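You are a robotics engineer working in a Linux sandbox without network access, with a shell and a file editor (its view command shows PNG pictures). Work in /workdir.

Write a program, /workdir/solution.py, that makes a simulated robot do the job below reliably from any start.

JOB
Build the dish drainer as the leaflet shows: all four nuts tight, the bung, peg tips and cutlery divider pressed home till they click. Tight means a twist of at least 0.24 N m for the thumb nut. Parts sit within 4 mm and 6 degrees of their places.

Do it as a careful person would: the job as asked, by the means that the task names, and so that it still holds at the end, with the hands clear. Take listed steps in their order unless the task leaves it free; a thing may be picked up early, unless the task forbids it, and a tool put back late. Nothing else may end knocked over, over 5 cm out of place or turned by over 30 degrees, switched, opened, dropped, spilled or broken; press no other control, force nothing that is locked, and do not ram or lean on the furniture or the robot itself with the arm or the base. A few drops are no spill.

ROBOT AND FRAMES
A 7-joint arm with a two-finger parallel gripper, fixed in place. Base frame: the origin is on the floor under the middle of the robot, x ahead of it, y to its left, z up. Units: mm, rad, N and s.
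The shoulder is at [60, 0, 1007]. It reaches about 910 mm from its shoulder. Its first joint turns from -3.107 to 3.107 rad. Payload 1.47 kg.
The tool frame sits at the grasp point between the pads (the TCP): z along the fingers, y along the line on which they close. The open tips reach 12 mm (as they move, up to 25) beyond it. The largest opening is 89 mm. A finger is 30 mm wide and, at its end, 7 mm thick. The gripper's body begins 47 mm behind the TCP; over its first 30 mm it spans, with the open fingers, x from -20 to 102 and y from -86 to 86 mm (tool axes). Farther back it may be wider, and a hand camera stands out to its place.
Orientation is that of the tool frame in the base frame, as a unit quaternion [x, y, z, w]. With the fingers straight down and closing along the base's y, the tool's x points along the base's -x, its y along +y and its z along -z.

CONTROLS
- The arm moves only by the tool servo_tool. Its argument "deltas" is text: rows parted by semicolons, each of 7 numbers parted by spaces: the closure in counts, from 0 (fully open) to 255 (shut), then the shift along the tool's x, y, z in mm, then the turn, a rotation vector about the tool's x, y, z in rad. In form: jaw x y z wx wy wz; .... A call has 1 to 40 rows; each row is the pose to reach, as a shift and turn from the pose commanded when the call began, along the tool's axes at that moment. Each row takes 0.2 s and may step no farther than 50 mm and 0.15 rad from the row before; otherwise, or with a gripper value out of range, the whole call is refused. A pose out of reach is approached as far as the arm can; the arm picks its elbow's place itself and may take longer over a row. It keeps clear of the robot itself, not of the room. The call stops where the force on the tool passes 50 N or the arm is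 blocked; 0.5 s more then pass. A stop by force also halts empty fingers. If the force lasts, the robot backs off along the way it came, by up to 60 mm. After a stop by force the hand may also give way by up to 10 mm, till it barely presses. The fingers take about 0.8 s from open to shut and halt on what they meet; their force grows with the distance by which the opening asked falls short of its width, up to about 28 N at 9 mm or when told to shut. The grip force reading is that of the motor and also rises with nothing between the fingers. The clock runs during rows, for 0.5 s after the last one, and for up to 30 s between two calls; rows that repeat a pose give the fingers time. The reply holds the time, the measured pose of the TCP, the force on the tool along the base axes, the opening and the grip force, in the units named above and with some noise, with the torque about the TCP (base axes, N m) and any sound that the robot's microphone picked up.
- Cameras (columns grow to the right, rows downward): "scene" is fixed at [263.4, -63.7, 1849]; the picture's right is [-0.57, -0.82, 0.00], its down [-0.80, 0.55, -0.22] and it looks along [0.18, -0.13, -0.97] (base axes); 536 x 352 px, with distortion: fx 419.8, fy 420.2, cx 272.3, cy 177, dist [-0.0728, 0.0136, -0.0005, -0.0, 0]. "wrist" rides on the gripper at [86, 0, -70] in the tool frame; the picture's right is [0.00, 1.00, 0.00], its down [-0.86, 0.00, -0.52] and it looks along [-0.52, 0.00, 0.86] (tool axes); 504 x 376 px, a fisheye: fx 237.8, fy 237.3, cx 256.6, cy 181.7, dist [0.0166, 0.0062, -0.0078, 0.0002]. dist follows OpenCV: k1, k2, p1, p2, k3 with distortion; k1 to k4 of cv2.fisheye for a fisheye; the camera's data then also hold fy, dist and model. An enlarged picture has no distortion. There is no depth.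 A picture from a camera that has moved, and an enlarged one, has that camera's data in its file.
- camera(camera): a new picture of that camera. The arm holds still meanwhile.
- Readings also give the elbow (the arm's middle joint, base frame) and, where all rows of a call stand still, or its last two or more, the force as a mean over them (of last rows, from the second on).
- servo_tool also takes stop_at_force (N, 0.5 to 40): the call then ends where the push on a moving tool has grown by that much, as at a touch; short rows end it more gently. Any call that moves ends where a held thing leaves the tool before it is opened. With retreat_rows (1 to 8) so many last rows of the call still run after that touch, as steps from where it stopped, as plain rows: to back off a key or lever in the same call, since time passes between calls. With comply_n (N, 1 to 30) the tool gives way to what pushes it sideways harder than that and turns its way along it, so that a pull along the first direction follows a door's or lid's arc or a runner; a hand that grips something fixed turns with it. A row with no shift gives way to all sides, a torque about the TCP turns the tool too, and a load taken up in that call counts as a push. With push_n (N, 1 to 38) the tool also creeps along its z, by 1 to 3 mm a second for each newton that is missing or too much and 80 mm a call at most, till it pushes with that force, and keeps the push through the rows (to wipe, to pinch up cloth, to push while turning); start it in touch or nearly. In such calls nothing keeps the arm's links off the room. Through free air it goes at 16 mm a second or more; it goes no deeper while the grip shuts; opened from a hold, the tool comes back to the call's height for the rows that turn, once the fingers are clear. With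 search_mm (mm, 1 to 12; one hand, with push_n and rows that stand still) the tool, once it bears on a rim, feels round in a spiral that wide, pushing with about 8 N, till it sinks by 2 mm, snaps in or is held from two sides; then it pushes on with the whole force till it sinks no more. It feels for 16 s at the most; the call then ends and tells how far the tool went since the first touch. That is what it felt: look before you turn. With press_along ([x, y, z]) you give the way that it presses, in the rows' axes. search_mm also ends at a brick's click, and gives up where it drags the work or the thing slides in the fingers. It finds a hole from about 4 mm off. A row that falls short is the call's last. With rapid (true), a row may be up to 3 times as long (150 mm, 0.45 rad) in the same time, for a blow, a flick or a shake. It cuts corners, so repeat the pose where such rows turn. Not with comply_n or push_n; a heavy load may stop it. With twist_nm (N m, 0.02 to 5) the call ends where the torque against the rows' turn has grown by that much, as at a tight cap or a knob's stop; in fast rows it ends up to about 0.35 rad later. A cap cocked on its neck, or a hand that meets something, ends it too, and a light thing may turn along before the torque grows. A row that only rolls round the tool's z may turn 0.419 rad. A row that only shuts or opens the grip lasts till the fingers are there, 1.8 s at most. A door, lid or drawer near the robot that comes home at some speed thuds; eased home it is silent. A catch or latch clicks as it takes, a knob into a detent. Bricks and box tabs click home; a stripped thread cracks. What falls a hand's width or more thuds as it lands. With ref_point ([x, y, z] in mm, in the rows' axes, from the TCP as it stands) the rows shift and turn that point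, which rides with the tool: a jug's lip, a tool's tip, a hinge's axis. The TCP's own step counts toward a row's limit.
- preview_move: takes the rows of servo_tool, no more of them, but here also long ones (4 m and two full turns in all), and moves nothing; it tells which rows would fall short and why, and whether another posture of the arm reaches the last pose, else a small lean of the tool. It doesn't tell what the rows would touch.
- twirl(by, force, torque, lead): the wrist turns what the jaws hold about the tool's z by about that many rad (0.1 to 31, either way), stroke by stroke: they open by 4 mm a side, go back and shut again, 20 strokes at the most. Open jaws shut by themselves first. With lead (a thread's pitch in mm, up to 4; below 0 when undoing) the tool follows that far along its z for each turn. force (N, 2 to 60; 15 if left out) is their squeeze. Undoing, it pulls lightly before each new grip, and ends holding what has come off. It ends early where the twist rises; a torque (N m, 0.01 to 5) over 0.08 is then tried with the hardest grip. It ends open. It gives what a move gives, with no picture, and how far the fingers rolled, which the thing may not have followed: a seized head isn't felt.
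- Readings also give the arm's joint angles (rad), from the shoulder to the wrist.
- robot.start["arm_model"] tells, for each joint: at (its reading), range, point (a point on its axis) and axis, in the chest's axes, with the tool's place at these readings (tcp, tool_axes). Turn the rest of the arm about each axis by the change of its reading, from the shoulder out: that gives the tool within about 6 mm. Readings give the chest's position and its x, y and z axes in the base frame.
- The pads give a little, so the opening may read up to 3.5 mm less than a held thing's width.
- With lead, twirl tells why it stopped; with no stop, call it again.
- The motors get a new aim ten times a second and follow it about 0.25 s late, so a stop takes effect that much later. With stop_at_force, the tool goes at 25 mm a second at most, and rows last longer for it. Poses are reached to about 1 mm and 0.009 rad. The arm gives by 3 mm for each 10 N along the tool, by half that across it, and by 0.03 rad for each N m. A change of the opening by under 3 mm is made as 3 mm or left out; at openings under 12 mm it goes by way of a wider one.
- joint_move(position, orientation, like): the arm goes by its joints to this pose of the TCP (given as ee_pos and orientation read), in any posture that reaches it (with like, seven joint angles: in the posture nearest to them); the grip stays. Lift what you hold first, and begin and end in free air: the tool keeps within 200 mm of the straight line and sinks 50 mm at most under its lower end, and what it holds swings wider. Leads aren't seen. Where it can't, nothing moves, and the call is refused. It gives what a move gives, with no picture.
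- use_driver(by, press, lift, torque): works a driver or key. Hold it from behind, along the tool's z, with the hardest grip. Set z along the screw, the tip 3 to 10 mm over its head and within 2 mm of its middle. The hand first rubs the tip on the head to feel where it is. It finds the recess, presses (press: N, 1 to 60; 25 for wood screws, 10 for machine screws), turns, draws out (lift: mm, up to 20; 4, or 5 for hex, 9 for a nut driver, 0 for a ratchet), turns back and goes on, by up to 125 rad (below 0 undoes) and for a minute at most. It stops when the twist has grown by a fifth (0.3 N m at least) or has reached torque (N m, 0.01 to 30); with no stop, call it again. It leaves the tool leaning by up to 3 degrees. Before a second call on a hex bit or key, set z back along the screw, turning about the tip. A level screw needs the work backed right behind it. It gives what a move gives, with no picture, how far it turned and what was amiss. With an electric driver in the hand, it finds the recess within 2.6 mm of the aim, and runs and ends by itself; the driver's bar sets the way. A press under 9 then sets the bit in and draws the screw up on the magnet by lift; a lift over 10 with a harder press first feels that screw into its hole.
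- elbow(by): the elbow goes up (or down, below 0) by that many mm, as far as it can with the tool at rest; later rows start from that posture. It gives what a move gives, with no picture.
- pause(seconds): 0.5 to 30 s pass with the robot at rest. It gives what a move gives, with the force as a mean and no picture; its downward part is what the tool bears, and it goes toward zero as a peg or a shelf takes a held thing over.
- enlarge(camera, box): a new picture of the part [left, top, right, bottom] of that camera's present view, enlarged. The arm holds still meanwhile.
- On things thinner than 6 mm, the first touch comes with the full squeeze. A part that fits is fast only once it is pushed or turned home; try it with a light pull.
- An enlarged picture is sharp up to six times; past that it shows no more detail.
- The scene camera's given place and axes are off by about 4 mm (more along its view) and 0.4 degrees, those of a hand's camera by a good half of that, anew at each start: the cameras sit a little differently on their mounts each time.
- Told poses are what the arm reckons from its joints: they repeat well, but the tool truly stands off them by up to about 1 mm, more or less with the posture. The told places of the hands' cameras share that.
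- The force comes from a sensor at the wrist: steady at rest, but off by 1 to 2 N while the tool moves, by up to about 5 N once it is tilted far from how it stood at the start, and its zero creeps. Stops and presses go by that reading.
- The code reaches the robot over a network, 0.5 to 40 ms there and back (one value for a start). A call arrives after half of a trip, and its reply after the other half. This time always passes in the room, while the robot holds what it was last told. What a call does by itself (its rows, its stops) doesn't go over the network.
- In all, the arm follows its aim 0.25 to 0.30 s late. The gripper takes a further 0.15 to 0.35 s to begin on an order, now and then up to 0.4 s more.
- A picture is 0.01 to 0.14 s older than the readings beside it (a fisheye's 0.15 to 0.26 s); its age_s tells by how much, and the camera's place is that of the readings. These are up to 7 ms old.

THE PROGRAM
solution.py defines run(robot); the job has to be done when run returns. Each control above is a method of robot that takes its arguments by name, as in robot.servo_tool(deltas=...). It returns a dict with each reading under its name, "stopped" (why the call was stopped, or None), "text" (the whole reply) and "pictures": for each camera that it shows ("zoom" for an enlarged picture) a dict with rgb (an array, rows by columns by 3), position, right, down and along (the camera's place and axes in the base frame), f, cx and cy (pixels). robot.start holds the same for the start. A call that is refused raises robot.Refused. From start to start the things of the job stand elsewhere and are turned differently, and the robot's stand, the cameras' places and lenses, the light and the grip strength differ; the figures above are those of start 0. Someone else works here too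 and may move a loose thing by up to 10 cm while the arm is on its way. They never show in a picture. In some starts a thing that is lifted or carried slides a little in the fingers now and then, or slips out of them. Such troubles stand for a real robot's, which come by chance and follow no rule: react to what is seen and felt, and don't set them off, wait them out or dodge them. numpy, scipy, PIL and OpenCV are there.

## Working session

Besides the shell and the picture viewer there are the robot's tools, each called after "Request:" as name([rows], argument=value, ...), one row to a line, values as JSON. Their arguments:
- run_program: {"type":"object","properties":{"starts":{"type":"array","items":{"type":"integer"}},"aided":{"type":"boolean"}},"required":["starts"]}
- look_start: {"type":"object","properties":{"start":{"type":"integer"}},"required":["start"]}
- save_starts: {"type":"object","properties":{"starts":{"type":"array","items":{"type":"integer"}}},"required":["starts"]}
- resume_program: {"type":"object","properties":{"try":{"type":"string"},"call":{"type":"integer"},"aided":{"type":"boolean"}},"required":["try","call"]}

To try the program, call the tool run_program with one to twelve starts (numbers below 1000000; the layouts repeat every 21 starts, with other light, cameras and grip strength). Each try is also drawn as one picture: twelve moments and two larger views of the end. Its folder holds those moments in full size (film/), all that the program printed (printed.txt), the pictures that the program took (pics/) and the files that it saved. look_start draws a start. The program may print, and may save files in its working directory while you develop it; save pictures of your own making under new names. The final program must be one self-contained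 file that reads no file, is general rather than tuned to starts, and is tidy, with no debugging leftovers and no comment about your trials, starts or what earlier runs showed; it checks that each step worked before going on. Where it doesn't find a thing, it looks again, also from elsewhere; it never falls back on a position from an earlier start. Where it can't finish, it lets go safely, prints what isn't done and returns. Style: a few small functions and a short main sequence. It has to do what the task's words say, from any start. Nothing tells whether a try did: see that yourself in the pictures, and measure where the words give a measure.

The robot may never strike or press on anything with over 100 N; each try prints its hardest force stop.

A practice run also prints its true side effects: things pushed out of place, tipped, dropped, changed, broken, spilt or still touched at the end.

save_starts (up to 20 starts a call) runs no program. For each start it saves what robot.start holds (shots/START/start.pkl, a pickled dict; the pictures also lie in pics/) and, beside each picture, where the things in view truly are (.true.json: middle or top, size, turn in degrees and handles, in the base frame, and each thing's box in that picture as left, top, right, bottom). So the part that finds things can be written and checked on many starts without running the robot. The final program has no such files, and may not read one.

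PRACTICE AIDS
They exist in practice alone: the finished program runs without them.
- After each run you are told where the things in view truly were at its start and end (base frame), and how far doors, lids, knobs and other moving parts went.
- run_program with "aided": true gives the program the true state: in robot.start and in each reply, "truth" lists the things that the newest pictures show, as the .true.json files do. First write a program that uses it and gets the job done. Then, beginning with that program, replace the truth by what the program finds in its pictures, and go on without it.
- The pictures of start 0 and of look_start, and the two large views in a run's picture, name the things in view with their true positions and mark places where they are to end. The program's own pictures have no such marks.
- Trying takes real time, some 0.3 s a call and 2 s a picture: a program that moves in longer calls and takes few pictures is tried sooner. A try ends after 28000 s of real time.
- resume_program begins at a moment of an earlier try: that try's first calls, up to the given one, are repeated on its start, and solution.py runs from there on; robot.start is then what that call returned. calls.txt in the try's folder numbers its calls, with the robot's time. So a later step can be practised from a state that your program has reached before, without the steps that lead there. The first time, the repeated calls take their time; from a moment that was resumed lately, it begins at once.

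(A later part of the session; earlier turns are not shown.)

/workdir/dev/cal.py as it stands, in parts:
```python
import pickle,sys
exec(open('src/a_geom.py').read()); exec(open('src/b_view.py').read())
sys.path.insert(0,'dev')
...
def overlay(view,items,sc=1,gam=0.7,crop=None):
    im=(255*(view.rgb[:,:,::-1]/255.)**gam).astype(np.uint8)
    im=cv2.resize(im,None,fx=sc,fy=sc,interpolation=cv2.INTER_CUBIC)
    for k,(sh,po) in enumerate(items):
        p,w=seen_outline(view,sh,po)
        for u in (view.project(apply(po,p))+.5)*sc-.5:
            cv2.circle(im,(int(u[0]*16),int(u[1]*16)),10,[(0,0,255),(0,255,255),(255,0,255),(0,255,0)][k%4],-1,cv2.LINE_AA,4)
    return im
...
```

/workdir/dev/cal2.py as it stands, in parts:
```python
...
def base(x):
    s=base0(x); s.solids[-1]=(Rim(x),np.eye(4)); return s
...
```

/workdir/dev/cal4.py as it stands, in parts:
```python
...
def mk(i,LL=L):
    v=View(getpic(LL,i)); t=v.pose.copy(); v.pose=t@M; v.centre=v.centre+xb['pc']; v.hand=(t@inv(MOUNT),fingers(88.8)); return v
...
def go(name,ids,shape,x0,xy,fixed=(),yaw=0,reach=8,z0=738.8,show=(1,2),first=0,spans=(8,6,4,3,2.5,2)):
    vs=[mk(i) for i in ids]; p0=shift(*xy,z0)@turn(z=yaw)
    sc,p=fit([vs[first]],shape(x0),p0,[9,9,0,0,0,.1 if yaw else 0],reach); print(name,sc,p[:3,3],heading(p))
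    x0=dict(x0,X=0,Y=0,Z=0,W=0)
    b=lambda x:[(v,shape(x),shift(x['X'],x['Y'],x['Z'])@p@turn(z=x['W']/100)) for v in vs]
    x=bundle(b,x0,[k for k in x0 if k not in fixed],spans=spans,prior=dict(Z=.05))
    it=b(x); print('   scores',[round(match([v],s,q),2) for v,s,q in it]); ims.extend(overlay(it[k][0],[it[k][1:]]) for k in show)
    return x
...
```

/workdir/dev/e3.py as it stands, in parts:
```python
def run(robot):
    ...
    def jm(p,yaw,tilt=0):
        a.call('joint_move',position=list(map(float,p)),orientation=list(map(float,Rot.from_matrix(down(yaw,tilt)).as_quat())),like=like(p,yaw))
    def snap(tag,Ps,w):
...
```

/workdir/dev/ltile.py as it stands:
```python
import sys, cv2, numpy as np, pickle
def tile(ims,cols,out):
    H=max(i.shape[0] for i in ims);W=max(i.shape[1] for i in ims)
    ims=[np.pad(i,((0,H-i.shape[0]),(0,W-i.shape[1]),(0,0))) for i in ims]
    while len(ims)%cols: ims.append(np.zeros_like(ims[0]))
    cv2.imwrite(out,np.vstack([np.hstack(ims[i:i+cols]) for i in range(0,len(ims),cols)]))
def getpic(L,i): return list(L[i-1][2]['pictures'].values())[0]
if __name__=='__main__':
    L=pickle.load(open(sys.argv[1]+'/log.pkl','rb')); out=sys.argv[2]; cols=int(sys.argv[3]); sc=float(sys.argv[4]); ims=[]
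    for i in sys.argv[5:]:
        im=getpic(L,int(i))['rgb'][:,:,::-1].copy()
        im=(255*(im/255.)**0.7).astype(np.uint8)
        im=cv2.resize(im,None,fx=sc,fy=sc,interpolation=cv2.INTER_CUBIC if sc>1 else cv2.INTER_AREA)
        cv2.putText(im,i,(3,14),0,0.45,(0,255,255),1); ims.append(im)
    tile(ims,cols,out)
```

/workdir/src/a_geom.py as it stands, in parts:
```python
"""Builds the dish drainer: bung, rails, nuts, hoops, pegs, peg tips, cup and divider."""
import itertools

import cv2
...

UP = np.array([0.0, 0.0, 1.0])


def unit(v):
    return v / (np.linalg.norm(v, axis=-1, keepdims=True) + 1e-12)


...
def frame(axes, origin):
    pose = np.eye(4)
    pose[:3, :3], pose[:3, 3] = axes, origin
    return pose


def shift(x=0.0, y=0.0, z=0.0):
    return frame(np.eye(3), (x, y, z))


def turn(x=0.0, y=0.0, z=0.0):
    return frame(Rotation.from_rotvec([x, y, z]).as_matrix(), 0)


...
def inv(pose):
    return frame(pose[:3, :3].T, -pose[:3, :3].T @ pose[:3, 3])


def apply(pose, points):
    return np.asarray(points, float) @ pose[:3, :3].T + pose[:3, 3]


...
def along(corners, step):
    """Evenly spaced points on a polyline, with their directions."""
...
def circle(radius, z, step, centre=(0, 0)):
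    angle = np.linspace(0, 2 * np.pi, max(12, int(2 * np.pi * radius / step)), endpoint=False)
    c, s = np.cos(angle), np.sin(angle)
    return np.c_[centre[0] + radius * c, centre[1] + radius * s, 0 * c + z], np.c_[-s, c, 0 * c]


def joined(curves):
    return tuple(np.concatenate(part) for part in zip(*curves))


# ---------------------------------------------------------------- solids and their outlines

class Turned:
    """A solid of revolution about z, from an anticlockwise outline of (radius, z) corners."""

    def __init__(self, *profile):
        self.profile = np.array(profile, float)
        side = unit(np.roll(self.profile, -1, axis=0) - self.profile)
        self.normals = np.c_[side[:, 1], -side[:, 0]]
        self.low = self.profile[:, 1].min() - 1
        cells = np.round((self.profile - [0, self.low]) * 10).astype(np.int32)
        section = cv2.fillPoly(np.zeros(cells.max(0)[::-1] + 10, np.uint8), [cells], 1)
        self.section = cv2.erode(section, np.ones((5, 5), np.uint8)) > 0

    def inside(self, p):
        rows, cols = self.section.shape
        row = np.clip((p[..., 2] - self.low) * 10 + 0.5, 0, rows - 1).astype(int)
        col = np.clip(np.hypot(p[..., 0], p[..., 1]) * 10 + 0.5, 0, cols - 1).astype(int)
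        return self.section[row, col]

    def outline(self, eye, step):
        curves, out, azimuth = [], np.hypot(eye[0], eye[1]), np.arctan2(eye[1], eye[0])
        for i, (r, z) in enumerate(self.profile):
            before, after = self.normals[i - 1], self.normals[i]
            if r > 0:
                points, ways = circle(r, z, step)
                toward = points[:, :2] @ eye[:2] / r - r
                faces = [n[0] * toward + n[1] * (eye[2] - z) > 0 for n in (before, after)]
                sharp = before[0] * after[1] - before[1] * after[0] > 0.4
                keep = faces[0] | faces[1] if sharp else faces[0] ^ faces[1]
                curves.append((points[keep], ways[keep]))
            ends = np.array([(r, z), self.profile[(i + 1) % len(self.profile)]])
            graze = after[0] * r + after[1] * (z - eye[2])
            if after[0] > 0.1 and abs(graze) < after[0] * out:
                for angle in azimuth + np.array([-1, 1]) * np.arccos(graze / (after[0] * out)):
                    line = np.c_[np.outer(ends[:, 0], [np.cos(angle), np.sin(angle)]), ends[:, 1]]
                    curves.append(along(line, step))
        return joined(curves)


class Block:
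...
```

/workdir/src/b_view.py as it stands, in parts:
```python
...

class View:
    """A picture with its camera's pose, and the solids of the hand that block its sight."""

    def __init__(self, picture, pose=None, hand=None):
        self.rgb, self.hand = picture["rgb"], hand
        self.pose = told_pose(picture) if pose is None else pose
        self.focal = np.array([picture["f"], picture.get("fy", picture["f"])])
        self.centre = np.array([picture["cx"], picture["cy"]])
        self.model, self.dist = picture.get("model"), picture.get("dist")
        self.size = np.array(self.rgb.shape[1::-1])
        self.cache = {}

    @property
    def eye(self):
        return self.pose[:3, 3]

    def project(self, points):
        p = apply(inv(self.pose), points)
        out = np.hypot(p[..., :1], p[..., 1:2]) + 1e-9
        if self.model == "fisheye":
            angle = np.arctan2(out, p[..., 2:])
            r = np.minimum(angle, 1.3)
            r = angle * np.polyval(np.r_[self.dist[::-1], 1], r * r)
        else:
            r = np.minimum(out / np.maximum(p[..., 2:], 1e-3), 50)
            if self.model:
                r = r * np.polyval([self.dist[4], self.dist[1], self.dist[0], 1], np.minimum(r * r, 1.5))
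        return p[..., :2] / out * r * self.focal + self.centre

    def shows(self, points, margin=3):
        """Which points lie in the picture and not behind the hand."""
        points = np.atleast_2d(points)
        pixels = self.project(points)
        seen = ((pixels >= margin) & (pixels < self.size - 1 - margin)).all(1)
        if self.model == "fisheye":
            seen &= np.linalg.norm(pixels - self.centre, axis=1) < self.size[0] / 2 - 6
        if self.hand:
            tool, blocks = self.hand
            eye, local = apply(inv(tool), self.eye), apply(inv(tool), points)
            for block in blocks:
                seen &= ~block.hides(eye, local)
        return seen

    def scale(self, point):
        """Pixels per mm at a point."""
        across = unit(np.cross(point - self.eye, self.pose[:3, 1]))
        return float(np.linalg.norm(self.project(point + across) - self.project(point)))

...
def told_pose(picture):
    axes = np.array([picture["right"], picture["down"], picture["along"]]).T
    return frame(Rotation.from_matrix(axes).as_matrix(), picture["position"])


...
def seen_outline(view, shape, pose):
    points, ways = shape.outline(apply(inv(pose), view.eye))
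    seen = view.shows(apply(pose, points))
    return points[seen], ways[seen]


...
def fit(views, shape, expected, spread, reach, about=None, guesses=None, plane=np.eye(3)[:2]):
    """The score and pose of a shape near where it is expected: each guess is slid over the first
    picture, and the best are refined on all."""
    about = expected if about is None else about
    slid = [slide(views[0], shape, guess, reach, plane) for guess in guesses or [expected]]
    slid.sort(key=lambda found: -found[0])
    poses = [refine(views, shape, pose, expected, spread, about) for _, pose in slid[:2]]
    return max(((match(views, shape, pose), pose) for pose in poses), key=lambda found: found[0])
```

View /workdir/dev/t.png

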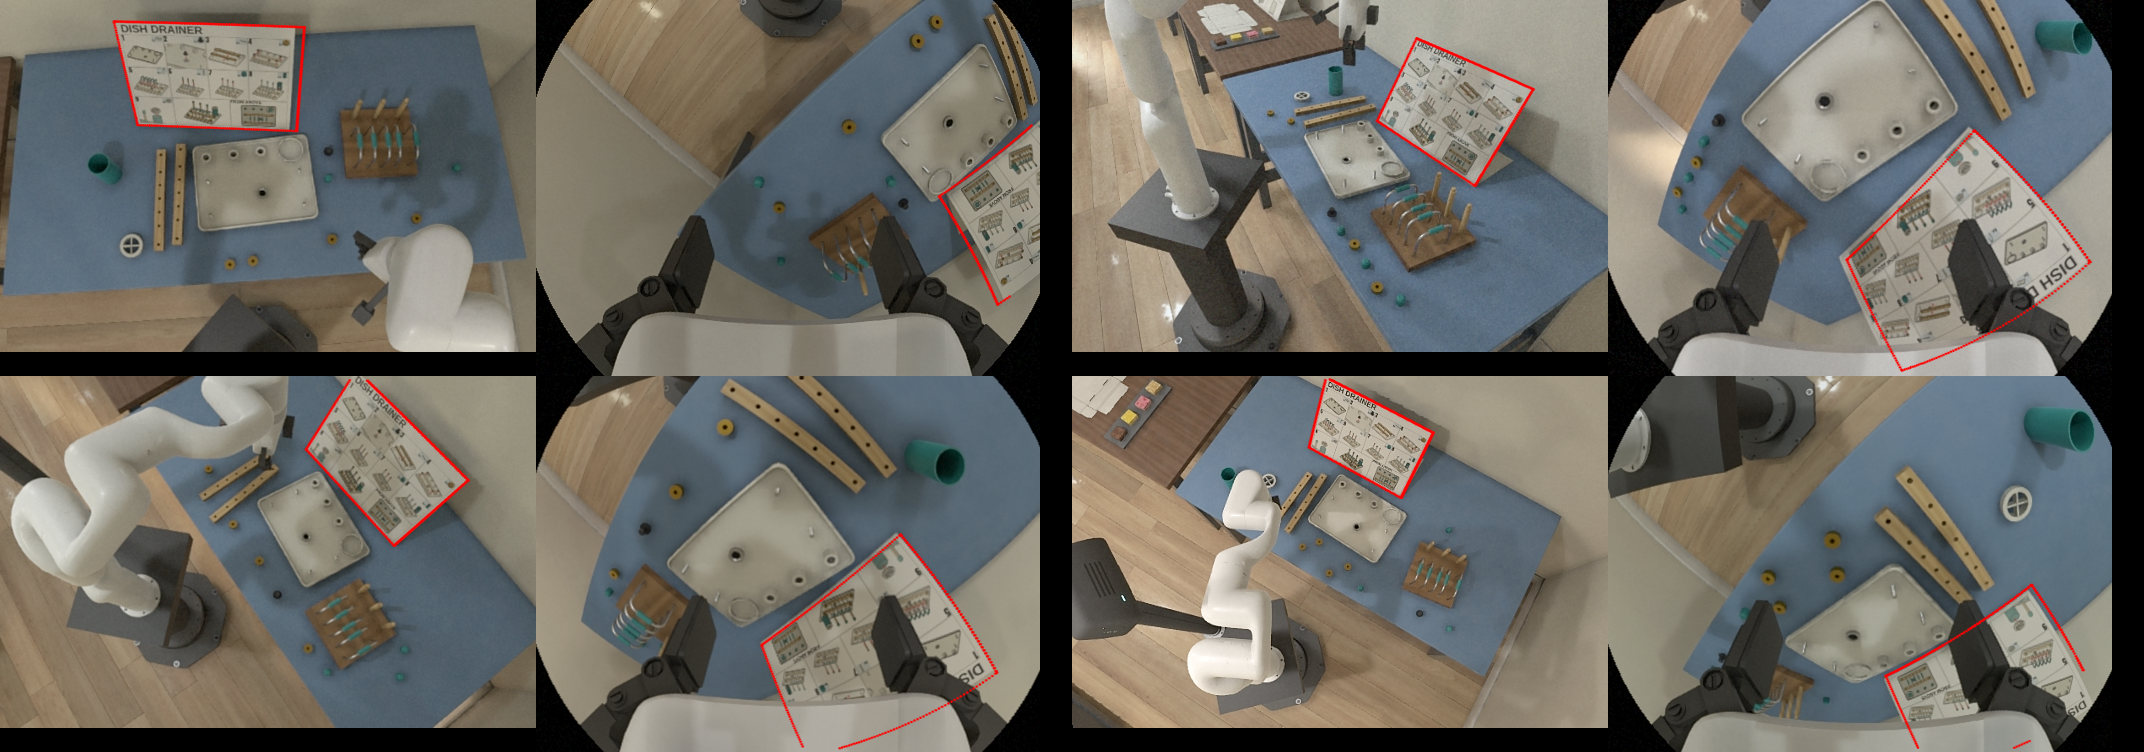

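```bash
cd /workdir && cat > dev/col.py <<'EOF'
exec(open('dev/cal.py').read())
import json
rows={}
def table_colour(rgb):
    L=np.log(cv2.GaussianBlur(rgb.astype(np.float32),(0,0),1)+4).reshape(-1,3)
    b=L[:,2]-L[:,0]; ok=L.mean(1)>3
    return np.median(L[ok&(b>np.percentile(b[ok],88))],0)
for st in range(40):
    s=pickle.load(open(f'shots/{st}/start.pkl','rb'))
    for c in ['wrist']:
        v=View(s['pictures'][c]); L=np.log(cv2.GaussianBlur(v.rgb.astype(np.float32),(0,0),.8)+4); t=table_colour(v.rgb); rows.setdefault('tab',[]).append(t)
        for th in json.load(open(f'shots/{st}/pics/000_{c}.true.json'))['things']:
            P=shift(*th['centre'][:2],th['foot_top_z'][1])@turn(z=np.radians(th['yaw'])); n=th['name'].split()[-1]
            pts={'nut':[(8,0,-2),(-8,0,-2),(0,8,-2),(0,-8,-2)],'bung':[(0,0,-12)],'cup':[(0,0,-40),(0,0,-70),(0,0,0)],'rail':[(x,0,-2) for x in(-96,-18,54,96)],'base':[(x,y,-29) for x in(-80,70) for y in(-50,20)],'hoop':[(0,0,-6)],'peg':[(0,0,-20),(0,0,-50)]}[n]
            ex={'base':('table',[(x,-135,-42) for x in (-100,0,100)]),'hoop':('holder',[(0,-58,-83)])}.get(n)
            for nn,pp in [(n,pts)]+([ex] if ex else []):
                for u in v.project(apply(P,pp)):
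                    if 5<u[0]<498 and 5<u[1]<215 and np.linalg.norm(u-v.centre)<240:
                        d=L[int(u[1]+.5),int(u[0]+.5)]-t
                        rows.setdefault(nn,[]).append((d.mean(),d[0]-d[2],d[1]-(d[0]+d[2])/2,d.max()))
for k,r in rows.items(): print(k,len(r));print(np.percentile(np.array(r),[1,10,50,90,99],axis=0).T)
EOF
python3 dev/col.py
```

```text
tab 40
[[3.89 3.97 4.18 4.39 4.51]
 [4.11 4.2  4.4  4.58 4.71]
 [4.25 4.36 4.58 4.76 4.89]]
table 99
[[-0.45 -0.22 -0.07  0.08  0.17]
 [-0.02 -0.    0.04  0.09  0.11]
 [-0.02 -0.01 -0.    0.01  0.02]
 [-0.42 -0.2  -0.04  0.1   0.19]]
bung 30
[[-1.82 -1.5  -0.93 -0.75 -0.55]
 [ 0.36  0.44  0.49  0.56  0.61]
 [-0.06 -0.03 -0.01  0.01  0.04]
 [-1.55 -1.31 -0.69 -0.51 -0.26]]
nut 353
[[-1.09 -0.71 -0.38 -0.04  0.18]
 [ 0.42  1.08  1.75  2.01  2.25]
 [ 0.    0.13  0.36  0.46  0.55]
 [-0.26  0.09  0.33  0.53  0.81]]
base 124
[[0.23 0.38 0.54 0.67 0.74]
 [0.53 0.54 0.58 0.65 0.68]
 [0.01 0.01 0.02 0.03 0.04]
 [0.54 0.69 0.82 0.94 1.  ]]
rail 160
[[-0.13 -0.04  0.14  0.32  0.4 ]
 [ 0.82  1.02  1.11  1.18  1.23]
 [ 0.03  0.07  0.09  0.11  0.12]
 [ 0.43  0.51  0.66  0.81  0.89]]
holder 106
[[-0.78 -0.62 -0.46 -0.31 -0.24]
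 [ 1.14  1.17  1.23  1.3   1.35]
 [ 0.02  0.03  0.05  0.07  0.09]
 [-0.18 -0.02  0.14  0.29  0.34]]
cup 37
[[-2.61 -1.84 -0.64 -0.5  -0.39]
 [-1.04 -0.88 -0.54 -0.23 -0.04]
 [ 0.31  0.4   0.48  0.69  0.79]
 [-2.4  -1.41 -0.34 -0.13 -0.07]]
hoop 38
[[-0.56 -0.47 -0.25 -0.15 -0.07]
 [-0.5  -0.49 -0.37  0.11  0.48]
 [ 0.15  0.27  0.41  0.46  0.47]
 [-0.37 -0.24  0.03  0.14  0.21]]
peg 28
[[-0.26 -0.11  0.08  0.24  0.27]
 [ 0.88  0.93  1.03  1.14  1.15]
 [ 0.04  0.05  0.08  0.1   0.11]
 [ 0.21  0.37  0.61  0.73  0.78]]
```

```bash
cd /workdir && mkdir -p dev/old && cp src/a_geom.py src/b_view.py dev/old/ && sed -i "s#src/a_geom.py#dev/old/a_geom.py#; s#src/b_view.py#dev/old/b_view.py#" dev/cal.py && python3 - <<'EOF'
s=open('src/a_geom.py').read()
head=s.split('# ---------------------------------------------------------------- solids and their outlines')[0]
head=head.replace("import itertools\n","import copy\nimport itertools\nfrom dataclasses import dataclass\n").replace("UP = np.array([0.0, 0.0, 1.0])\n","UP = np.array([0.0, 0.0, 1.0])\nSAME = np.eye(4)\n")
body='''# ---------------------------------------------------------------- solids and their outlines

class Solid:
    """A body that lies within the box from low to high."""

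    def hides(self, eye, points):
        """Which points it hides from the eye."""
        ray = unit(eye - points) + 1e-9
        a, b = (self.low - points) / ray, (self.high - points) / ray
        enter = np.maximum(np.minimum(a, b).max(1), 0.6)
        leave = np.minimum(np.maximum(a, b).min(1), np.linalg.norm(eye - points, axis=1))
        hidden = enter < leave
        if hidden.any():
            stages = enter[hidden, None] + (leave - enter)[hidden, None] * np.linspace(0, 1, 48) ** 1.5
            hidden[hidden] = self.inside(points[hidden, None] + ray[hidden, None] * stages[..., None]).any(1)
        return hidden


class Turned(Solid):
    """A solid of revolution about z, from an anticlockwise outline of (radius, z) corners."""

    def __init__(self, *profile):
        self.profile = np.array(profile, float)
        side = unit(np.roll(self.profile, -1, axis=0) - self.profile)
        self.normals = np.c_[side[:, 1], -side[:, 0]]
        radius, top = self.profile.max(0)
        self.low, self.high = np.array([-radius, -radius, self.profile[:, 1].min()]), np.array([radius, radius, top])
        cells = np.round((self.profile - [0, self.low[2] - 1]) * 10).astype(np.int32)
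        section = cv2.fillPoly(np.zeros(cells.max(0)[::-1] + 10, np.uint8), [cells], 1)
        self.section = cv2.erode(section, np.ones((5, 5), np.uint8)) > 0

    def inside(self, p):
        rows, cols = self.section.shape
        row = np.clip((p[..., 2] - self.low[2] + 1) * 10 + 0.5, 0, rows - 1).astype(int)
        col = np.clip(np.hypot(p[..., 0], p[..., 1]) * 10 + 0.5, 0, cols - 1).astype(int)
        return self.section[row, col]

    def cloud(self):
        rings = np.r_[self.profile, along(self.profile, 10)[0]]
        return np.vstack([circle(r, z, 6)[0] for r, z in rings])

    def outline(self, eye, step):
        curves, out, azimuth = [], np.hypot(eye[0], eye[1]), np.arctan2(eye[1], eye[0])
        for i, (r, z) in enumerate(self.profile):
            before, after = self.normals[i - 1], self.normals[i]
            if r > 0:
                points, ways = circle(r, z, step)
                toward = points[:, :2] @ eye[:2] / r - r
                faces = [n[0] * toward + n[1] * (eye[2] - z) > 0 for n in (before, after)]
                sharp = before[0] * after[1] - before[1] * after[0] > 0.4
                keep = faces[0] | faces[1] if sharp else faces[0] ^ faces[1]
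                curves.append((points[keep], ways[keep]))
            ends = np.array([(r, z), self.profile[(i + 1) % len(self.profile)]])
            graze = after[0] * r + after[1] * (z - eye[2])
            if after[0] > 0.1 and abs(graze) < after[0] * out:
                for angle in azimuth + np.array([-1, 1]) * np.arccos(graze / (after[0] * out)):
                    line = np.c_[np.outer(ends[:, 0], [np.cos(angle), np.sin(angle)]), ends[:, 1]]
                    curves.append(along(line, step))
        return joined(curves)


class Block(Solid):
    """A box between two corners, with upright bores of (x, radius) on its middle line."""

    def __init__(self, a, b, bores=()):
        self.low, self.high, self.bores = np.minimum(a, b).astype(float), np.maximum(a, b).astype(float), bores

    def inside(self, p):
        return ((p > self.low + 0.2) & (p < self.high - 0.2)).all(-1)

    def distance(self, p):
        """How far points lie outside the box; below 0 inside."""
        beyond = np.maximum(self.low - p, p - self.high)
        return np.linalg.norm(np.maximum(beyond, 0), axis=1) + np.minimum(beyond.max(1), 0)

    def cloud(self):
        lines = [np.linspace(a, b, 2 + int((b - a) / 10)) for a, b in zip(self.low[:2], self.high[:2])]
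        return np.array(list(itertools.product(*lines, self.high[2:])))

    def outline(self, eye, step):
        corners = np.array(list(itertools.product(*zip(self.low, self.high))))
        edges = [along([a, b], step) for a, b in itertools.combinations(corners, 2) if np.count_nonzero(a != b) == 1]
        face = self.high[2] if eye[2] > self.low[2] else self.low[2]
        return joined(edges + [circle(r, face, step / 3, (x, 0)) for x, r in self.bores])


class Wire(Solid):
    """A round wire along a polyline."""

    def __init__(self, path, radius):
        self.path, self.radius = np.array(path, float), radius
        self.low, self.high = self.path.min(0) - radius, self.path.max(0) + radius
        self.core = cKDTree(along(path, radius / 4)[0])

    def inside(self, p):
        return np.isfinite(self.core.query(p, distance_upper_bound=self.radius - 0.2)[0])

    def cloud(self):
        points = along(self.path, 8)[0]
        return np.vstack([points + self.radius * way for way in np.r_[np.eye(3), -np.eye(3)[:2]]])

    def outline(self, eye, step):
        points, ways = along(self.path, step)
        across = np.cross(ways, unit(points - eye))
        clear = np.linalg.norm(across, axis=1) > 0.1
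        points, ways, across = points[clear], ways[clear], unit(across[clear]) * self.radius
        return joined([(points + across, ways), (points - across, ways)])


class Rim(Wire):
    """The rounded upper edge of a tray; only its far sides stand out against the table."""

    def hides(self, eye, points):
        return np.zeros(len(points), bool)

    def outline(self, eye, step):
        points, ways = along(self.path, 2 * step)
        far = (np.cross(ways, UP) * (points - eye)).sum(1) > 0
        return (points + self.radius * unit(np.cross(points - eye, ways)))[far], ways[far]


class Shape:
    """Solids at their poses, with the spacing of their outlines' points."""

    def __init__(self, solids, step):
        self.solids = [entry if isinstance(entry, tuple) else (entry, SAME) for entry in solids]
        self.step = step
        self.cloud = np.vstack([apply(at, solid.cloud()) for solid, at in self.solids])

    def placed(self, pose):
        return [(solid, pose @ at) for solid, at in self.solids]

    def outline(self, eye):
        """The points of its edges as seen from eye, hidden ones too, with the edges' directions."""
        curves = [(at,) + solid.outline(apply(inv(at), eye), self.step) for solid, at in self.solids]
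        return joined([(apply(at, points), ways @ at[:3, :3].T) for at, points, ways in curves])


'''
open('src/a_geom.py','w').write(head+body)
s=open('src/b_view.py').read()
a=s.index('class View:'); b=s.index('    def scale(self')
s=s[:a]+'''class View:
    """A picture with its camera's pose, and the placed solids that block its sight."""

    def __init__(self, picture, pose, covers=()):
        self.rgb, self.pose, self.eye, self.covers = picture["rgb"], pose, pose[:3, 3], list(covers)
        self.focal = np.array([picture["f"], picture.get("fy", picture["f"])])
        self.centre = np.array([picture["cx"], picture["cy"]])
        self.lens = np.r_[picture["dist"][::-1], 1] if picture.get("model") == "fisheye" else None
        self.size = np.array(self.rgb.shape[1::-1])
        self.cache = {}

    def behind(self, covers):
        view = copy.copy(self)
        view.covers = self.covers + list(covers)
        return view

    def project(self, points):
        p = apply(inv(self.pose), points)
        out = np.hypot(p[..., :1], p[..., 1:2]) + 1e-9
        if self.lens is None:
            r = np.minimum(out / np.maximum(p[..., 2:], 1e-3), 50)
        else:
            angle = np.arctan2(out, p[..., 2:])
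            r = angle * np.polyval(self.lens, np.minimum(angle, 1.3) ** 2)
        return p[..., :2] / out * r * self.focal + self.centre

    def shows(self, points, margin=3):
        """Which points lie in the picture and are not covered."""
        points = np.atleast_2d(points)
        pixels = self.project(points)
        seen = ((pixels >= margin) & (pixels < self.size - 1 - margin)).all(1)
        if self.lens is not None:
            seen &= np.linalg.norm(pixels - self.centre, axis=1) < self.size[0] / 2 - 6
        for solid, at in self.covers:
            seen[seen] = ~solid.hides(apply(inv(at), self.eye), apply(inv(at), points[seen]))
        return seen

'''+s[b:]
s=s.replace("seen = view.shows(apply(pose, points))","seen = view.behind(shape.placed(pose)).shows(apply(pose, points))")
open('src/b_view.py','w').write(s)
EOF
cat > dev/cal7.py <<'EOF'
exec(open('dev/cal4.py').read().split("if __name__")[0])
import json
for d in ['runs/007_start11']:
    print([ (t['name'],t['centre'],t['yaw']) for t in json.load(open('shots/11/pics/000_scene.true.json'))['things'] if 'hoop' in t['name'] or 'peg' in t['name']])
go('holder',[137,143,149,155,161],lambda x:Shape([(Block((-x['a'],-x['b'],0),(x['a'],x['b'],x['h'])),I)],step=3),dict(a=95,b=95,h=22),(471,-497),yaw=np.radians(-96),show=(0,1,2,3,4),reach=20,spans=(10,8,6,4,3,2))
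ims+= [overlay(mk(i),[]) for i in (138,150,162)]
tile(ims,4,'dev/t.png')
EOF
python3 dev/cal7.py
```

```text
[('plate hoop', [451.0, -423.0, 795.0], -96.0), ('plate hoop', [447.0, -459.0, 795.0], -96.0), ('plate hoop', [444.0, -495.0, 795.0], -96.0), ('plate hoop', [441.0, -526.0, 795.0], -96.0), ('plate hoop', [437.0, -567.0, 795.0], -96.0), ('glass peg', [549.0, -443.0, 801.0], -96.0), ('glass peg', [544.0, -502.0, 801.0], -96.0), ('glass peg', [538.0, -562.0, 801.0], -96.0)]
holder 0.766482864619064 [ 469.06 -493.24  738.8 ] -1.6675201237743282
rms 0.43 {'a': 95.41, 'b': 95.67, 'h': 19.47, 'X': 0.37, 'Y': -0.8, 'Z': 0.0, 'W': 0.01}
   scores [np.float64(0.77), np.float64(0.78), np.float64(0.64), np.float64(0.73), np.float64(0.85)]
```

View /workdir/dev/t.png

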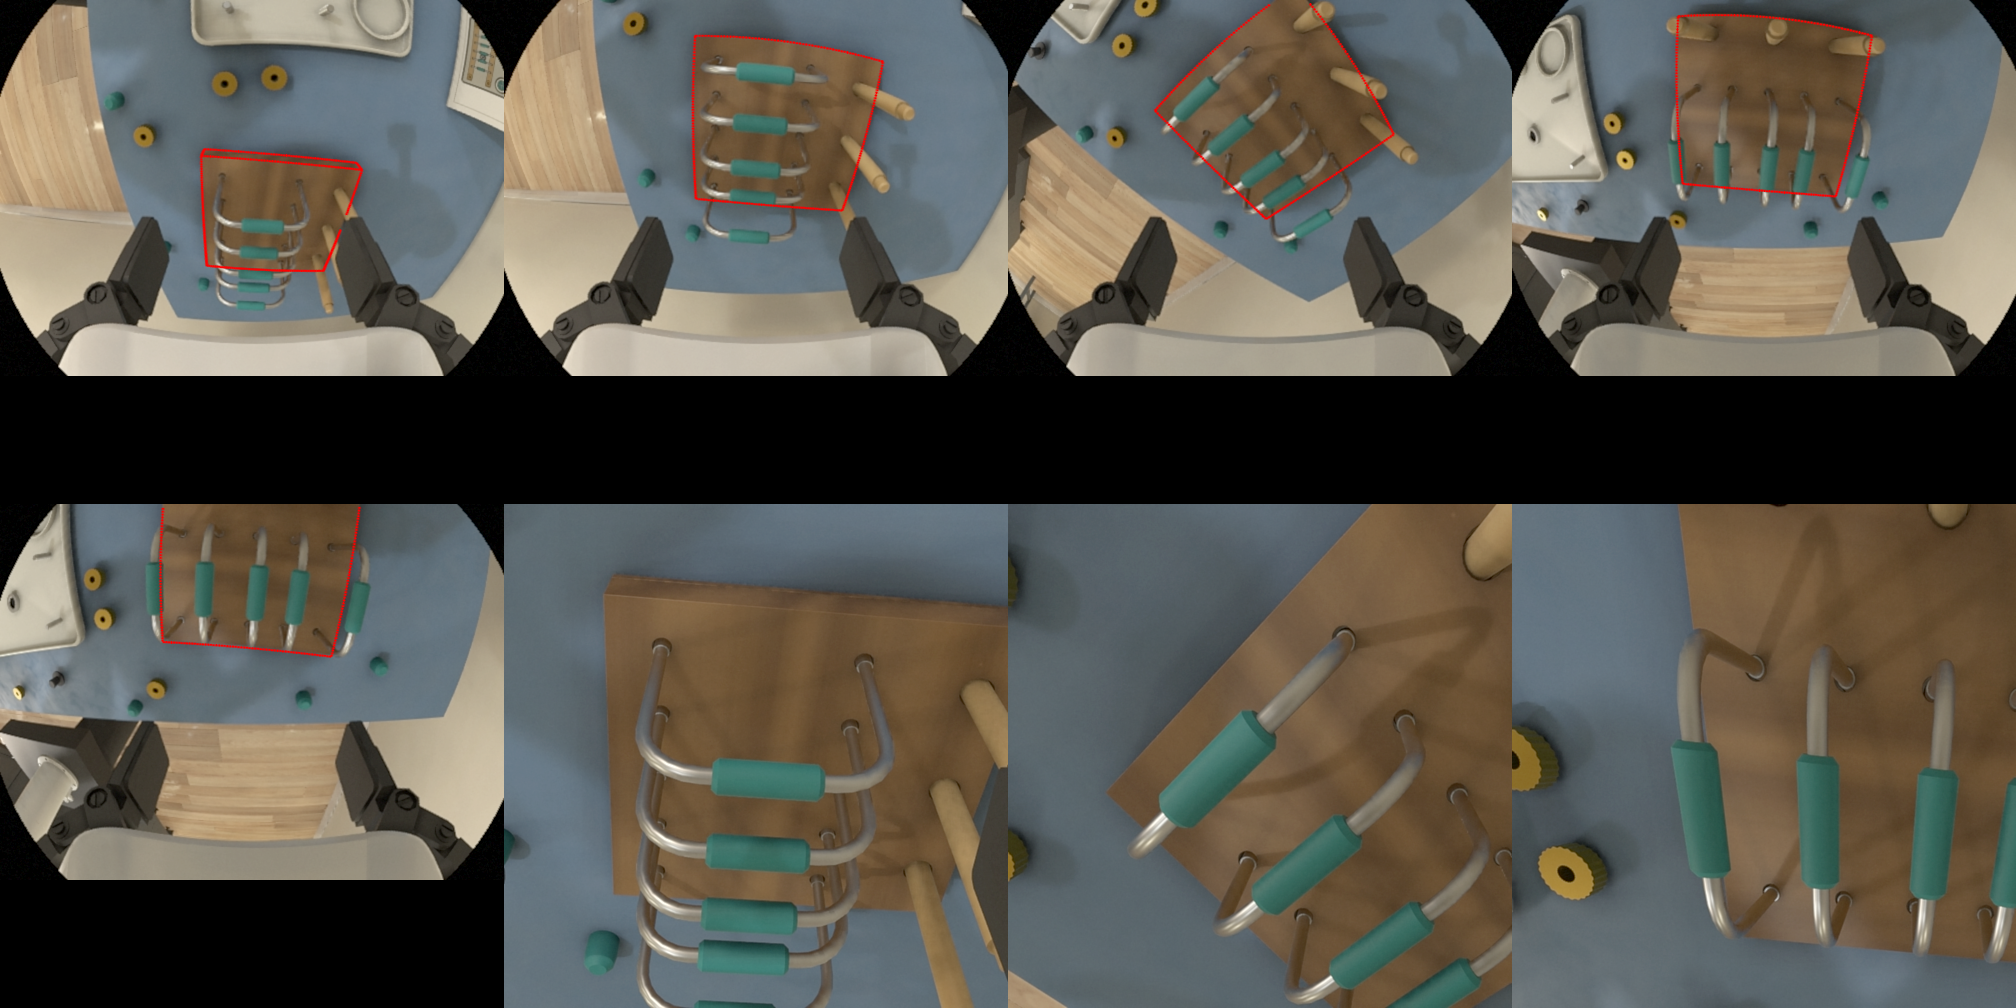

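```bash
cd /workdir && cat > src/c_kit.py <<'EOF'
# ---------------------------------------------------------------- the kit (z from each thing's underside)

@dataclass(eq=False)
class Kind:
    name: str
    shape: Shape
    marks: list  # (tone, points, weight): where its colour is to be seen, and where not
    period: float = 0.0  # the turn after which it looks the same; 0 if it is round
    width: float = 0.0  # where it is gripped
    tips: float = 0.0  # the height of the fingertips on it


def rounded(x, y, radius, z):
    """A rectangle with round corners, from its half sides."""
    angle = (np.linspace(0, 1, 7) + np.arange(4)[:, None]).ravel() * np.pi / 2
    corner = np.repeat([(1, 1), (-1, 1), (-1, -1), (1, -1)], 7, axis=0) * (x - radius, y - radius)
    path = np.c_[corner + radius * np.c_[np.cos(angle), np.sin(angle)], 0 * angle + z]
    return np.r_[path, path[:1]]


def patch(tone, z, inner, outer):
    """Marks for a colour that is seen on one loop (half sides and corner radius) and not on a wider one."""
    return [(tone, along(rounded(*loop, z), 4)[0], weight) for loop, weight in ((inner, 1.0), (outer, -1.0))]


def strip(tone, left, right, y, z, weight):
    return tone, along([(left, y, z), (right, y, z)], 4)[0], weight


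def tube(bore, mouth, outer, top):
    return Turned((bore, FLOOR), (outer, FLOOR), (outer, top), (mouth, top), (bore, top - mouth + bore))


def hoop_shape():
    bend = np.linspace(0, np.pi / 2, 8)
    wire = Wire(np.r_[[(45, 0, 14)], np.c_[23 + 22 * np.cos(bend), 0 * bend, 73 + 22 * np.sin(bend)], [(19, 0, 95)]], 2.9)
    foot = Turned((0, 0), (2.5, 0), (3.5, 1), (3.5, 14), (0, 14))
    sleeve = Turned((0, -19), (4.6, -19), (6.1, -17), (6.1, 17), (4.6, 19), (0, 19))
    return Shape([wire, (wire, turn(z=np.pi)), (foot, shift(45)), (foot, shift(-45)),
                  (sleeve, shift(z=95) @ turn(y=np.pi / 2))], 1.5)


FLOOR = 13.0
STUDS = [(x, y) for y in (12, -78) for x in (-120, 120)]
SOCKETS = [(x, 75) for x in (-118, -46, 26)]
RING, DRAIN = (106, 75), (18, -33)
HOLES = (-72, -36, 0, 36, 72)
STUD = Turned((0, FLOOR), (4, FLOOR), (4, 39.5), (3, 42), (0, 42))
BAR = Block((-21.4, -1.5, 2), (21.4, 1.5, 16))

BASE = Kind("base", Shape([Rim(rounded(153.2, 113.2, 14.7, 18.2), 1.8), (tube(29.3, 31.4, 33.5, 22), shift(*RING)),
                           (tube(8.7, 10.3, 15, 20), shift(*DRAIN))] + [(STUD, shift(*at)) for at in STUDS]
                          + [(tube(7.3, 8.9, 13, 35), shift(*at)) for at in SOCKETS], 1.5),
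            patch("white", 18, (145, 105, 10), (165, 125, 20)), np.pi)
LEAFLET = Kind("leaflet", Shape([(Block((-210, 0, -1), (210, 300, 1)), turn(x=np.pi / 3))], 6),
               [strip("white", -200, 200, 0.58 * z, z, 0.3) for z in (12, 80, 150)]
               + [strip("table", -200, 200, -10, 0, 0.5), strip("table", -200, 200, 46, 80, -0.5)]
               + [strip("white", x, x + 20, 0.58 * z, z, -0.15) for x in (-240, 220) for z in (12, 80)], 2 * np.pi)
HOLDER = Kind("holder", Shape([Block((-95, -95, 0), (95, 95, 20))], 3),
              patch("brown", 20, (87, 87, 4), (106, 106, 4)), np.pi / 2)
BUNG = Kind("bung", Shape([Turned((0, 0), (7.25, 0), (8.5, 1.5), (8.5, 6), (13, 6), (13, 9), (6, 9), (7.5, 24), (6, 26),
                                  (0, 26))], 0.8),
            patch("black", 12, (7, 7, 7), (23, 23, 23)), width=15, tips=10)
RAIL = Kind("rail", Shape([Block((-135, -12, 0), (135, 12, 18), [(x, 4) for x in HOLES + (-120, 120)])], 3),
            patch("bamboo", 16, (128, 7, 2), (146, 22, 2)), np.pi, width=24, tips=3.5)
NUT = Kind("nut", Shape([Turned((4.2, 0), (8.8, 0), (8.8, 4.2), (12.85, 4.2), (12.85, 16.1), (4.2, 16.1))], 0.8),
           patch("amber", 14, (8.5, 8.5, 8.5), (22, 22, 22)), width=25.7, tips=6)
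HOOP = Kind("hoop", hoop_shape(), [], np.pi, width=12.2, tips=86)
PEG = Kind("peg", Shape([Turned((0, 0), (6, 0), (7, 1), (7, 105), (5, 105), (5, 113.5), (3.7, 115), (0, 115))], 1),
           [], width=14, tips=78)
TIP = Kind("tip", Shape([Turned((0, 0), (10.5, 0), (10.5, 10.7), (9.5, 17), (5.5, 21), (0, 21))], 0.8),
           patch("teal", 12, (6, 6, 6), (21, 21, 21)), width=21, tips=2.5)
CUP = Kind("cup", Shape([Turned((0, 0), (28.3, 0), (28.3, 100), (25.7, 100), (25.7, 3), (0, 3))], 2),
           patch("teal", 90, (22, 22, 22), (44, 44, 44)), width=56.6, tips=68)
DIVIDER = Kind("divider", Shape([Turned((21.4, 0), (24.5, 0), (24.5, 6.7), (29, 6.7), (29, 16.8), (21.4, 16.8)),
                                 BAR, (BAR, turn(z=np.pi / 2))], 1.5),
               patch("white", 15, (25, 25, 25), (39, 39, 39)), np.pi / 2, width=58, tips=7)

LOOSE = {BUNG: 1, RAIL: 2, NUT: 4, TIP: 3, CUP: 1, DIVIDER: 1}
SLOTS = [(HOOP, shift(x, -25, 4) @ turn(z=np.pi / 2)) for x in HOLES] + [(PEG, shift(x, 75, 4)) for x in (-60, 0, 60)]


EOF
cat > src/d_spot.py <<'EOF'
# ---------------------------------------------------------------- spotting things by their colours

# Log brightness, redness and greenness against the table's own.
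PALETTE = {"table": (-0.1, 0.05, 0), "black": (-1.0, 0.5, 0), "amber": (-0.35, 1.75, 0.36), "white": (0.5, 0.58, 0.02),
           "bamboo": (0.14, 1.1, 0.09), "brown": (-0.46, 1.23, 0.05), "teal": (-0.45, -0.4, 0.42)}
CELL = 4.0


def tones_of(view):
    """For each pixel, the number of its colour in the palette; -1 where the view is covered."""
    logs = np.log(cv2.GaussianBlur(view.rgb.astype(np.float32), (0, 0), 0.8) + 4)
    blue = np.where(logs.mean(2) > 3, logs[..., 2] - logs[..., 0], -1)
    relative = logs - np.median(logs[blue > np.percentile(blue, 92)], axis=0)
    colours = relative @ np.array([(1 / 3, 1 / 3, 1 / 3), (1, 0, -1), (-0.5, 1, -0.5)]).T
    tones = np.argmin([np.linalg.norm((colours - tone) * (0.6, 1, 2), axis=2) for tone in PALETTE.values()], axis=0)
    tones = tones.astype(np.int16)
    for solid, at in view.covers:
        cv2.fillConvexPoly(tones, cv2.convexHull(view.project(apply(at, solid.cloud())).astype(np.int32)), -1)
    rows, cols = np.indices(tones.shape)
    tones[np.hypot(cols - view.centre[0], rows - view.centre[1]) > view.size[0] / 2 - 6] = -1
    return tones


class Survey:
    """The colours that some views show over a square of the table, height by height."""

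    def __init__(self, views, middle, radius):
        self.views, self.tones, self.layers = views, [tones_of(view) for view in views], {}
        line = np.arange(-radius, radius + 1, CELL)
        self.cells = np.stack(np.broadcast_arrays(line[None], line[:, None], 0.0), -1) + middle

    def layer(self, tone, z):
        """The share of the views that show this colour at this height; steep views count most."""
        if z not in self.layers:
            points = self.cells + z * UP
            seen = np.array([cv2.remap(tones, view.project(points).astype(np.float32), None, cv2.INTER_NEAREST,
                                       borderValue=-1) for view, tones in zip(self.views, self.tones)])
            weights = np.array([unit(view.eye - points)[..., 2] ** 6 for view in self.views]) * (seen >= 0)
            self.layers[z] = seen, (weights / (weights.sum(0) + 1e-3)).astype(np.float32)
        seen, weights = self.layers[z]
        return (weights * (seen == list(PALETTE).index(tone))).sum(0)

    def scores(self, marks, yaw):
        total = 0
        for tone, points, weight in marks:
            cells = np.round(apply(turn(z=yaw), points)[:, 1::-1] / CELL).astype(int)
            half = np.abs(cells).max()
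            kernel = np.zeros((2 * half + 1, 2 * half + 1), np.float32)
            np.add.at(kernel, tuple((cells + half).T), weight / len(cells))
            total += cv2.filter2D(self.layer(tone, points[0, 2]), -1, kernel, borderType=cv2.BORDER_CONSTANT)
        return total

    def peaks(self, kind, count):
        """The poses that suit a kind's marks best, with their scores."""
        size = max(np.abs(points[:, :2]).max() for _, points, _ in kind.marks)
        yaws = np.arange(0, kind.period, 10 / size) if size > 50 else [0.0]
        maps = np.array([cv2.GaussianBlur(self.scores(kind.marks, yaw), (0, 0), 0.7) for yaw in yaws])
        best, found = maps.max(0), []
        while len(found) < count and best.max() > 0.3:
            row, col = np.unravel_index(best.argmax(), best.shape)
            pose = shift(*self.cells[row, col]) @ turn(z=yaws[maps[:, row, col].argmax()])
            found.append((best[row, col], pose))
            extent = np.abs(kind.shape.cloud[:, :2]).max(0)
            best[(np.abs(apply(inv(pose), self.cells)[..., :2]) < extent * 1.5).all(-1)] = 0
        return found

    def find(self, kind, count=1):
        """Poses at which both the colours and the edges suit a kind, the best first."""
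        found = []
        for colour, pose in self.peaks(kind, count + 2):
            views = sorted(self.views, key=lambda view: -view.shows(apply(pose, kind.shape.cloud[::5])).mean()
                           * view.scale(pose[:3, 3]))[:2]
            turns = {BASE: (0, np.pi), DIVIDER: np.arange(0, np.pi / 2, 0.2)}.get(kind, (0,))
            spread = (10, 10, 0, 0, 0, 0.1 * bool(kind.period))
            score, pose = max((fit(views, kind.shape, pose @ turn(z=yaw), spread, 10) for yaw in turns), key=first)
            if score > 0.25 and score + colour > 0.85:
                found.append((score + colour, pose))
        return [pose for _, pose in sorted(found, key=first, reverse=True)[:count]]


EOF
python3 - <<'EOF'
s=open('/workdir/src/a_geom.py').read()
s=s.replace("def unit(v):","def first(entry):\n    return entry[0]\n\n\ndef unit(v):")
open('/workdir/src/a_geom.py','w').write(s)
s=open('/workdir/src/b_view.py').read()
s=s.replace("slid.sort(key=lambda found: -found[0])","slid.sort(key=first, reverse=True)").replace("key=lambda found: found[0])","key=first)")
open('/workdir/src/b_view.py','w').write(s)
EOF
cat > dev/base.py <<'EOF'
import pickle,sys,glob,json,time
for _f in sorted(glob.glob('/workdir/src/*.py')): exec(compile(open(_f).read(),_f,'exec'))
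sys.path.insert(0,'/workdir/dev')
from ltile import tile,getpic
np.set_printoptions(precision=2,suppress=True,linewidth=170)
def overlay(view,items,sc=1,gam=0.7,text=''):
    im=(255*(view.rgb[:,:,::-1]/255.)**gam).astype(np.uint8)
    im=cv2.resize(im,None,fx=sc,fy=sc,interpolation=cv2.INTER_CUBIC)
    for k,(sh,po) in enumerate(items):
        p,w=seen_outline(view,sh,po)
        for u in (view.project(apply(po,p))+.5)*sc-.5:
            cv2.circle(im,(int(u[0]*16),int(u[1]*16)),8,[(0,0,255),(0,255,255),(255,0,255),(0,255,0)][k%4],-1,cv2.LINE_AA,4)
    cv2.putText(im,text,(3,14),0,0.45,(0,255,255),1)
    return im
EOF
cat > dev/t1.py <<'EOF'
exec(open('dev/base.py').read())
def covers(tool,w):
    tip=np.interp(w,[0,26,61,89],[24.8,25,21,12])
    B=[Block((-16,s*(w/2-.5),-35),(16,s*(w/2+15),tip+1)) for s in (1,-1)]+[Block((-22,s*(w/2),-90),(22,s*(w/2+45),tip-42)) for s in (1,-1)]+[Block((-40,-90,-200),(42,90,-52))]
    return [(b,tool) for b in B]
ims=[]
for st in map(int,sys.argv[1:]):
    s=pickle.load(open(f'shots/{st}/start.pkl','rb')); p=s['pictures']['wrist']
    tool=frame(Rotation.from_quat(s['orientation']).as_matrix(),s['ee_pos'])
    v=View(p,told_pose(p),covers(tool,88.8)); t=time.time()
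    S=Survey([v],(400,0,740),800); items=[]; o=''
    for k,n in [(BASE,1),(LEAFLET,1),(HOLDER,1)]+list(LOOSE.items()):
        t1=time.time(); f=S.find(k,n); items+=[(k.shape,q) for q in f]; o+=f" {k.name}:{len(f)}({time.time()-t1:.1f})"
    print(st,o)
    ims.append(overlay(v,items,text=str(st)))
    pal=np.array([(200,120,60),(20,20,20),(0,160,255),(255,255,255),(120,200,230),(30,60,120),(120,160,0),(128,0,128)],np.uint8)
    ims.append(pal[S.tones[0]])
tile(ims,4,'dev/t.png')
EOF
python3 dev/t1.py 1 3 4 7 13 18
```

```text
1  base:1(1.5) leaflet:1(9.2) holder:1(0.3) bung:1(0.1) rail:2(1.0) nut:2(0.1) tip:3(0.1) cup:1(0.1) divider:0(0.8)
3  base:1(1.5) leaflet:1(8.5) holder:0(0.3) bung:1(0.1) rail:2(1.0) nut:4(0.1) tip:0(0.1) cup:1(0.1) divider:1(0.9)
4  base:1(1.7) leaflet:1(9.9) holder:1(0.3) bung:1(0.1) rail:2(1.0) nut:3(0.1) tip:3(0.1) cup:0(0.0) divider:0(1.0)
7  base:1(1.6) leaflet:1(10.0) holder:1(0.4) bung:1(0.1) rail:1(1.0) nut:4(0.1) tip:3(0.1) cup:0(0.1) divider:0(0.9)
13  base:1(1.6) leaflet:1(10.1) holder:1(0.4) bung:1(0.1) rail:0(1.0) nut:4(0.1) tip:3(0.1) cup:0(0.0) divider:0(0.9)
18  base:1(1.3) leaflet:1(9.2) holder:1(0.3) bung:1(0.1) rail:2(0.8) nut:2(0.1) tip:3(0.1) cup:0(0.1) divider:0(0.7)
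```

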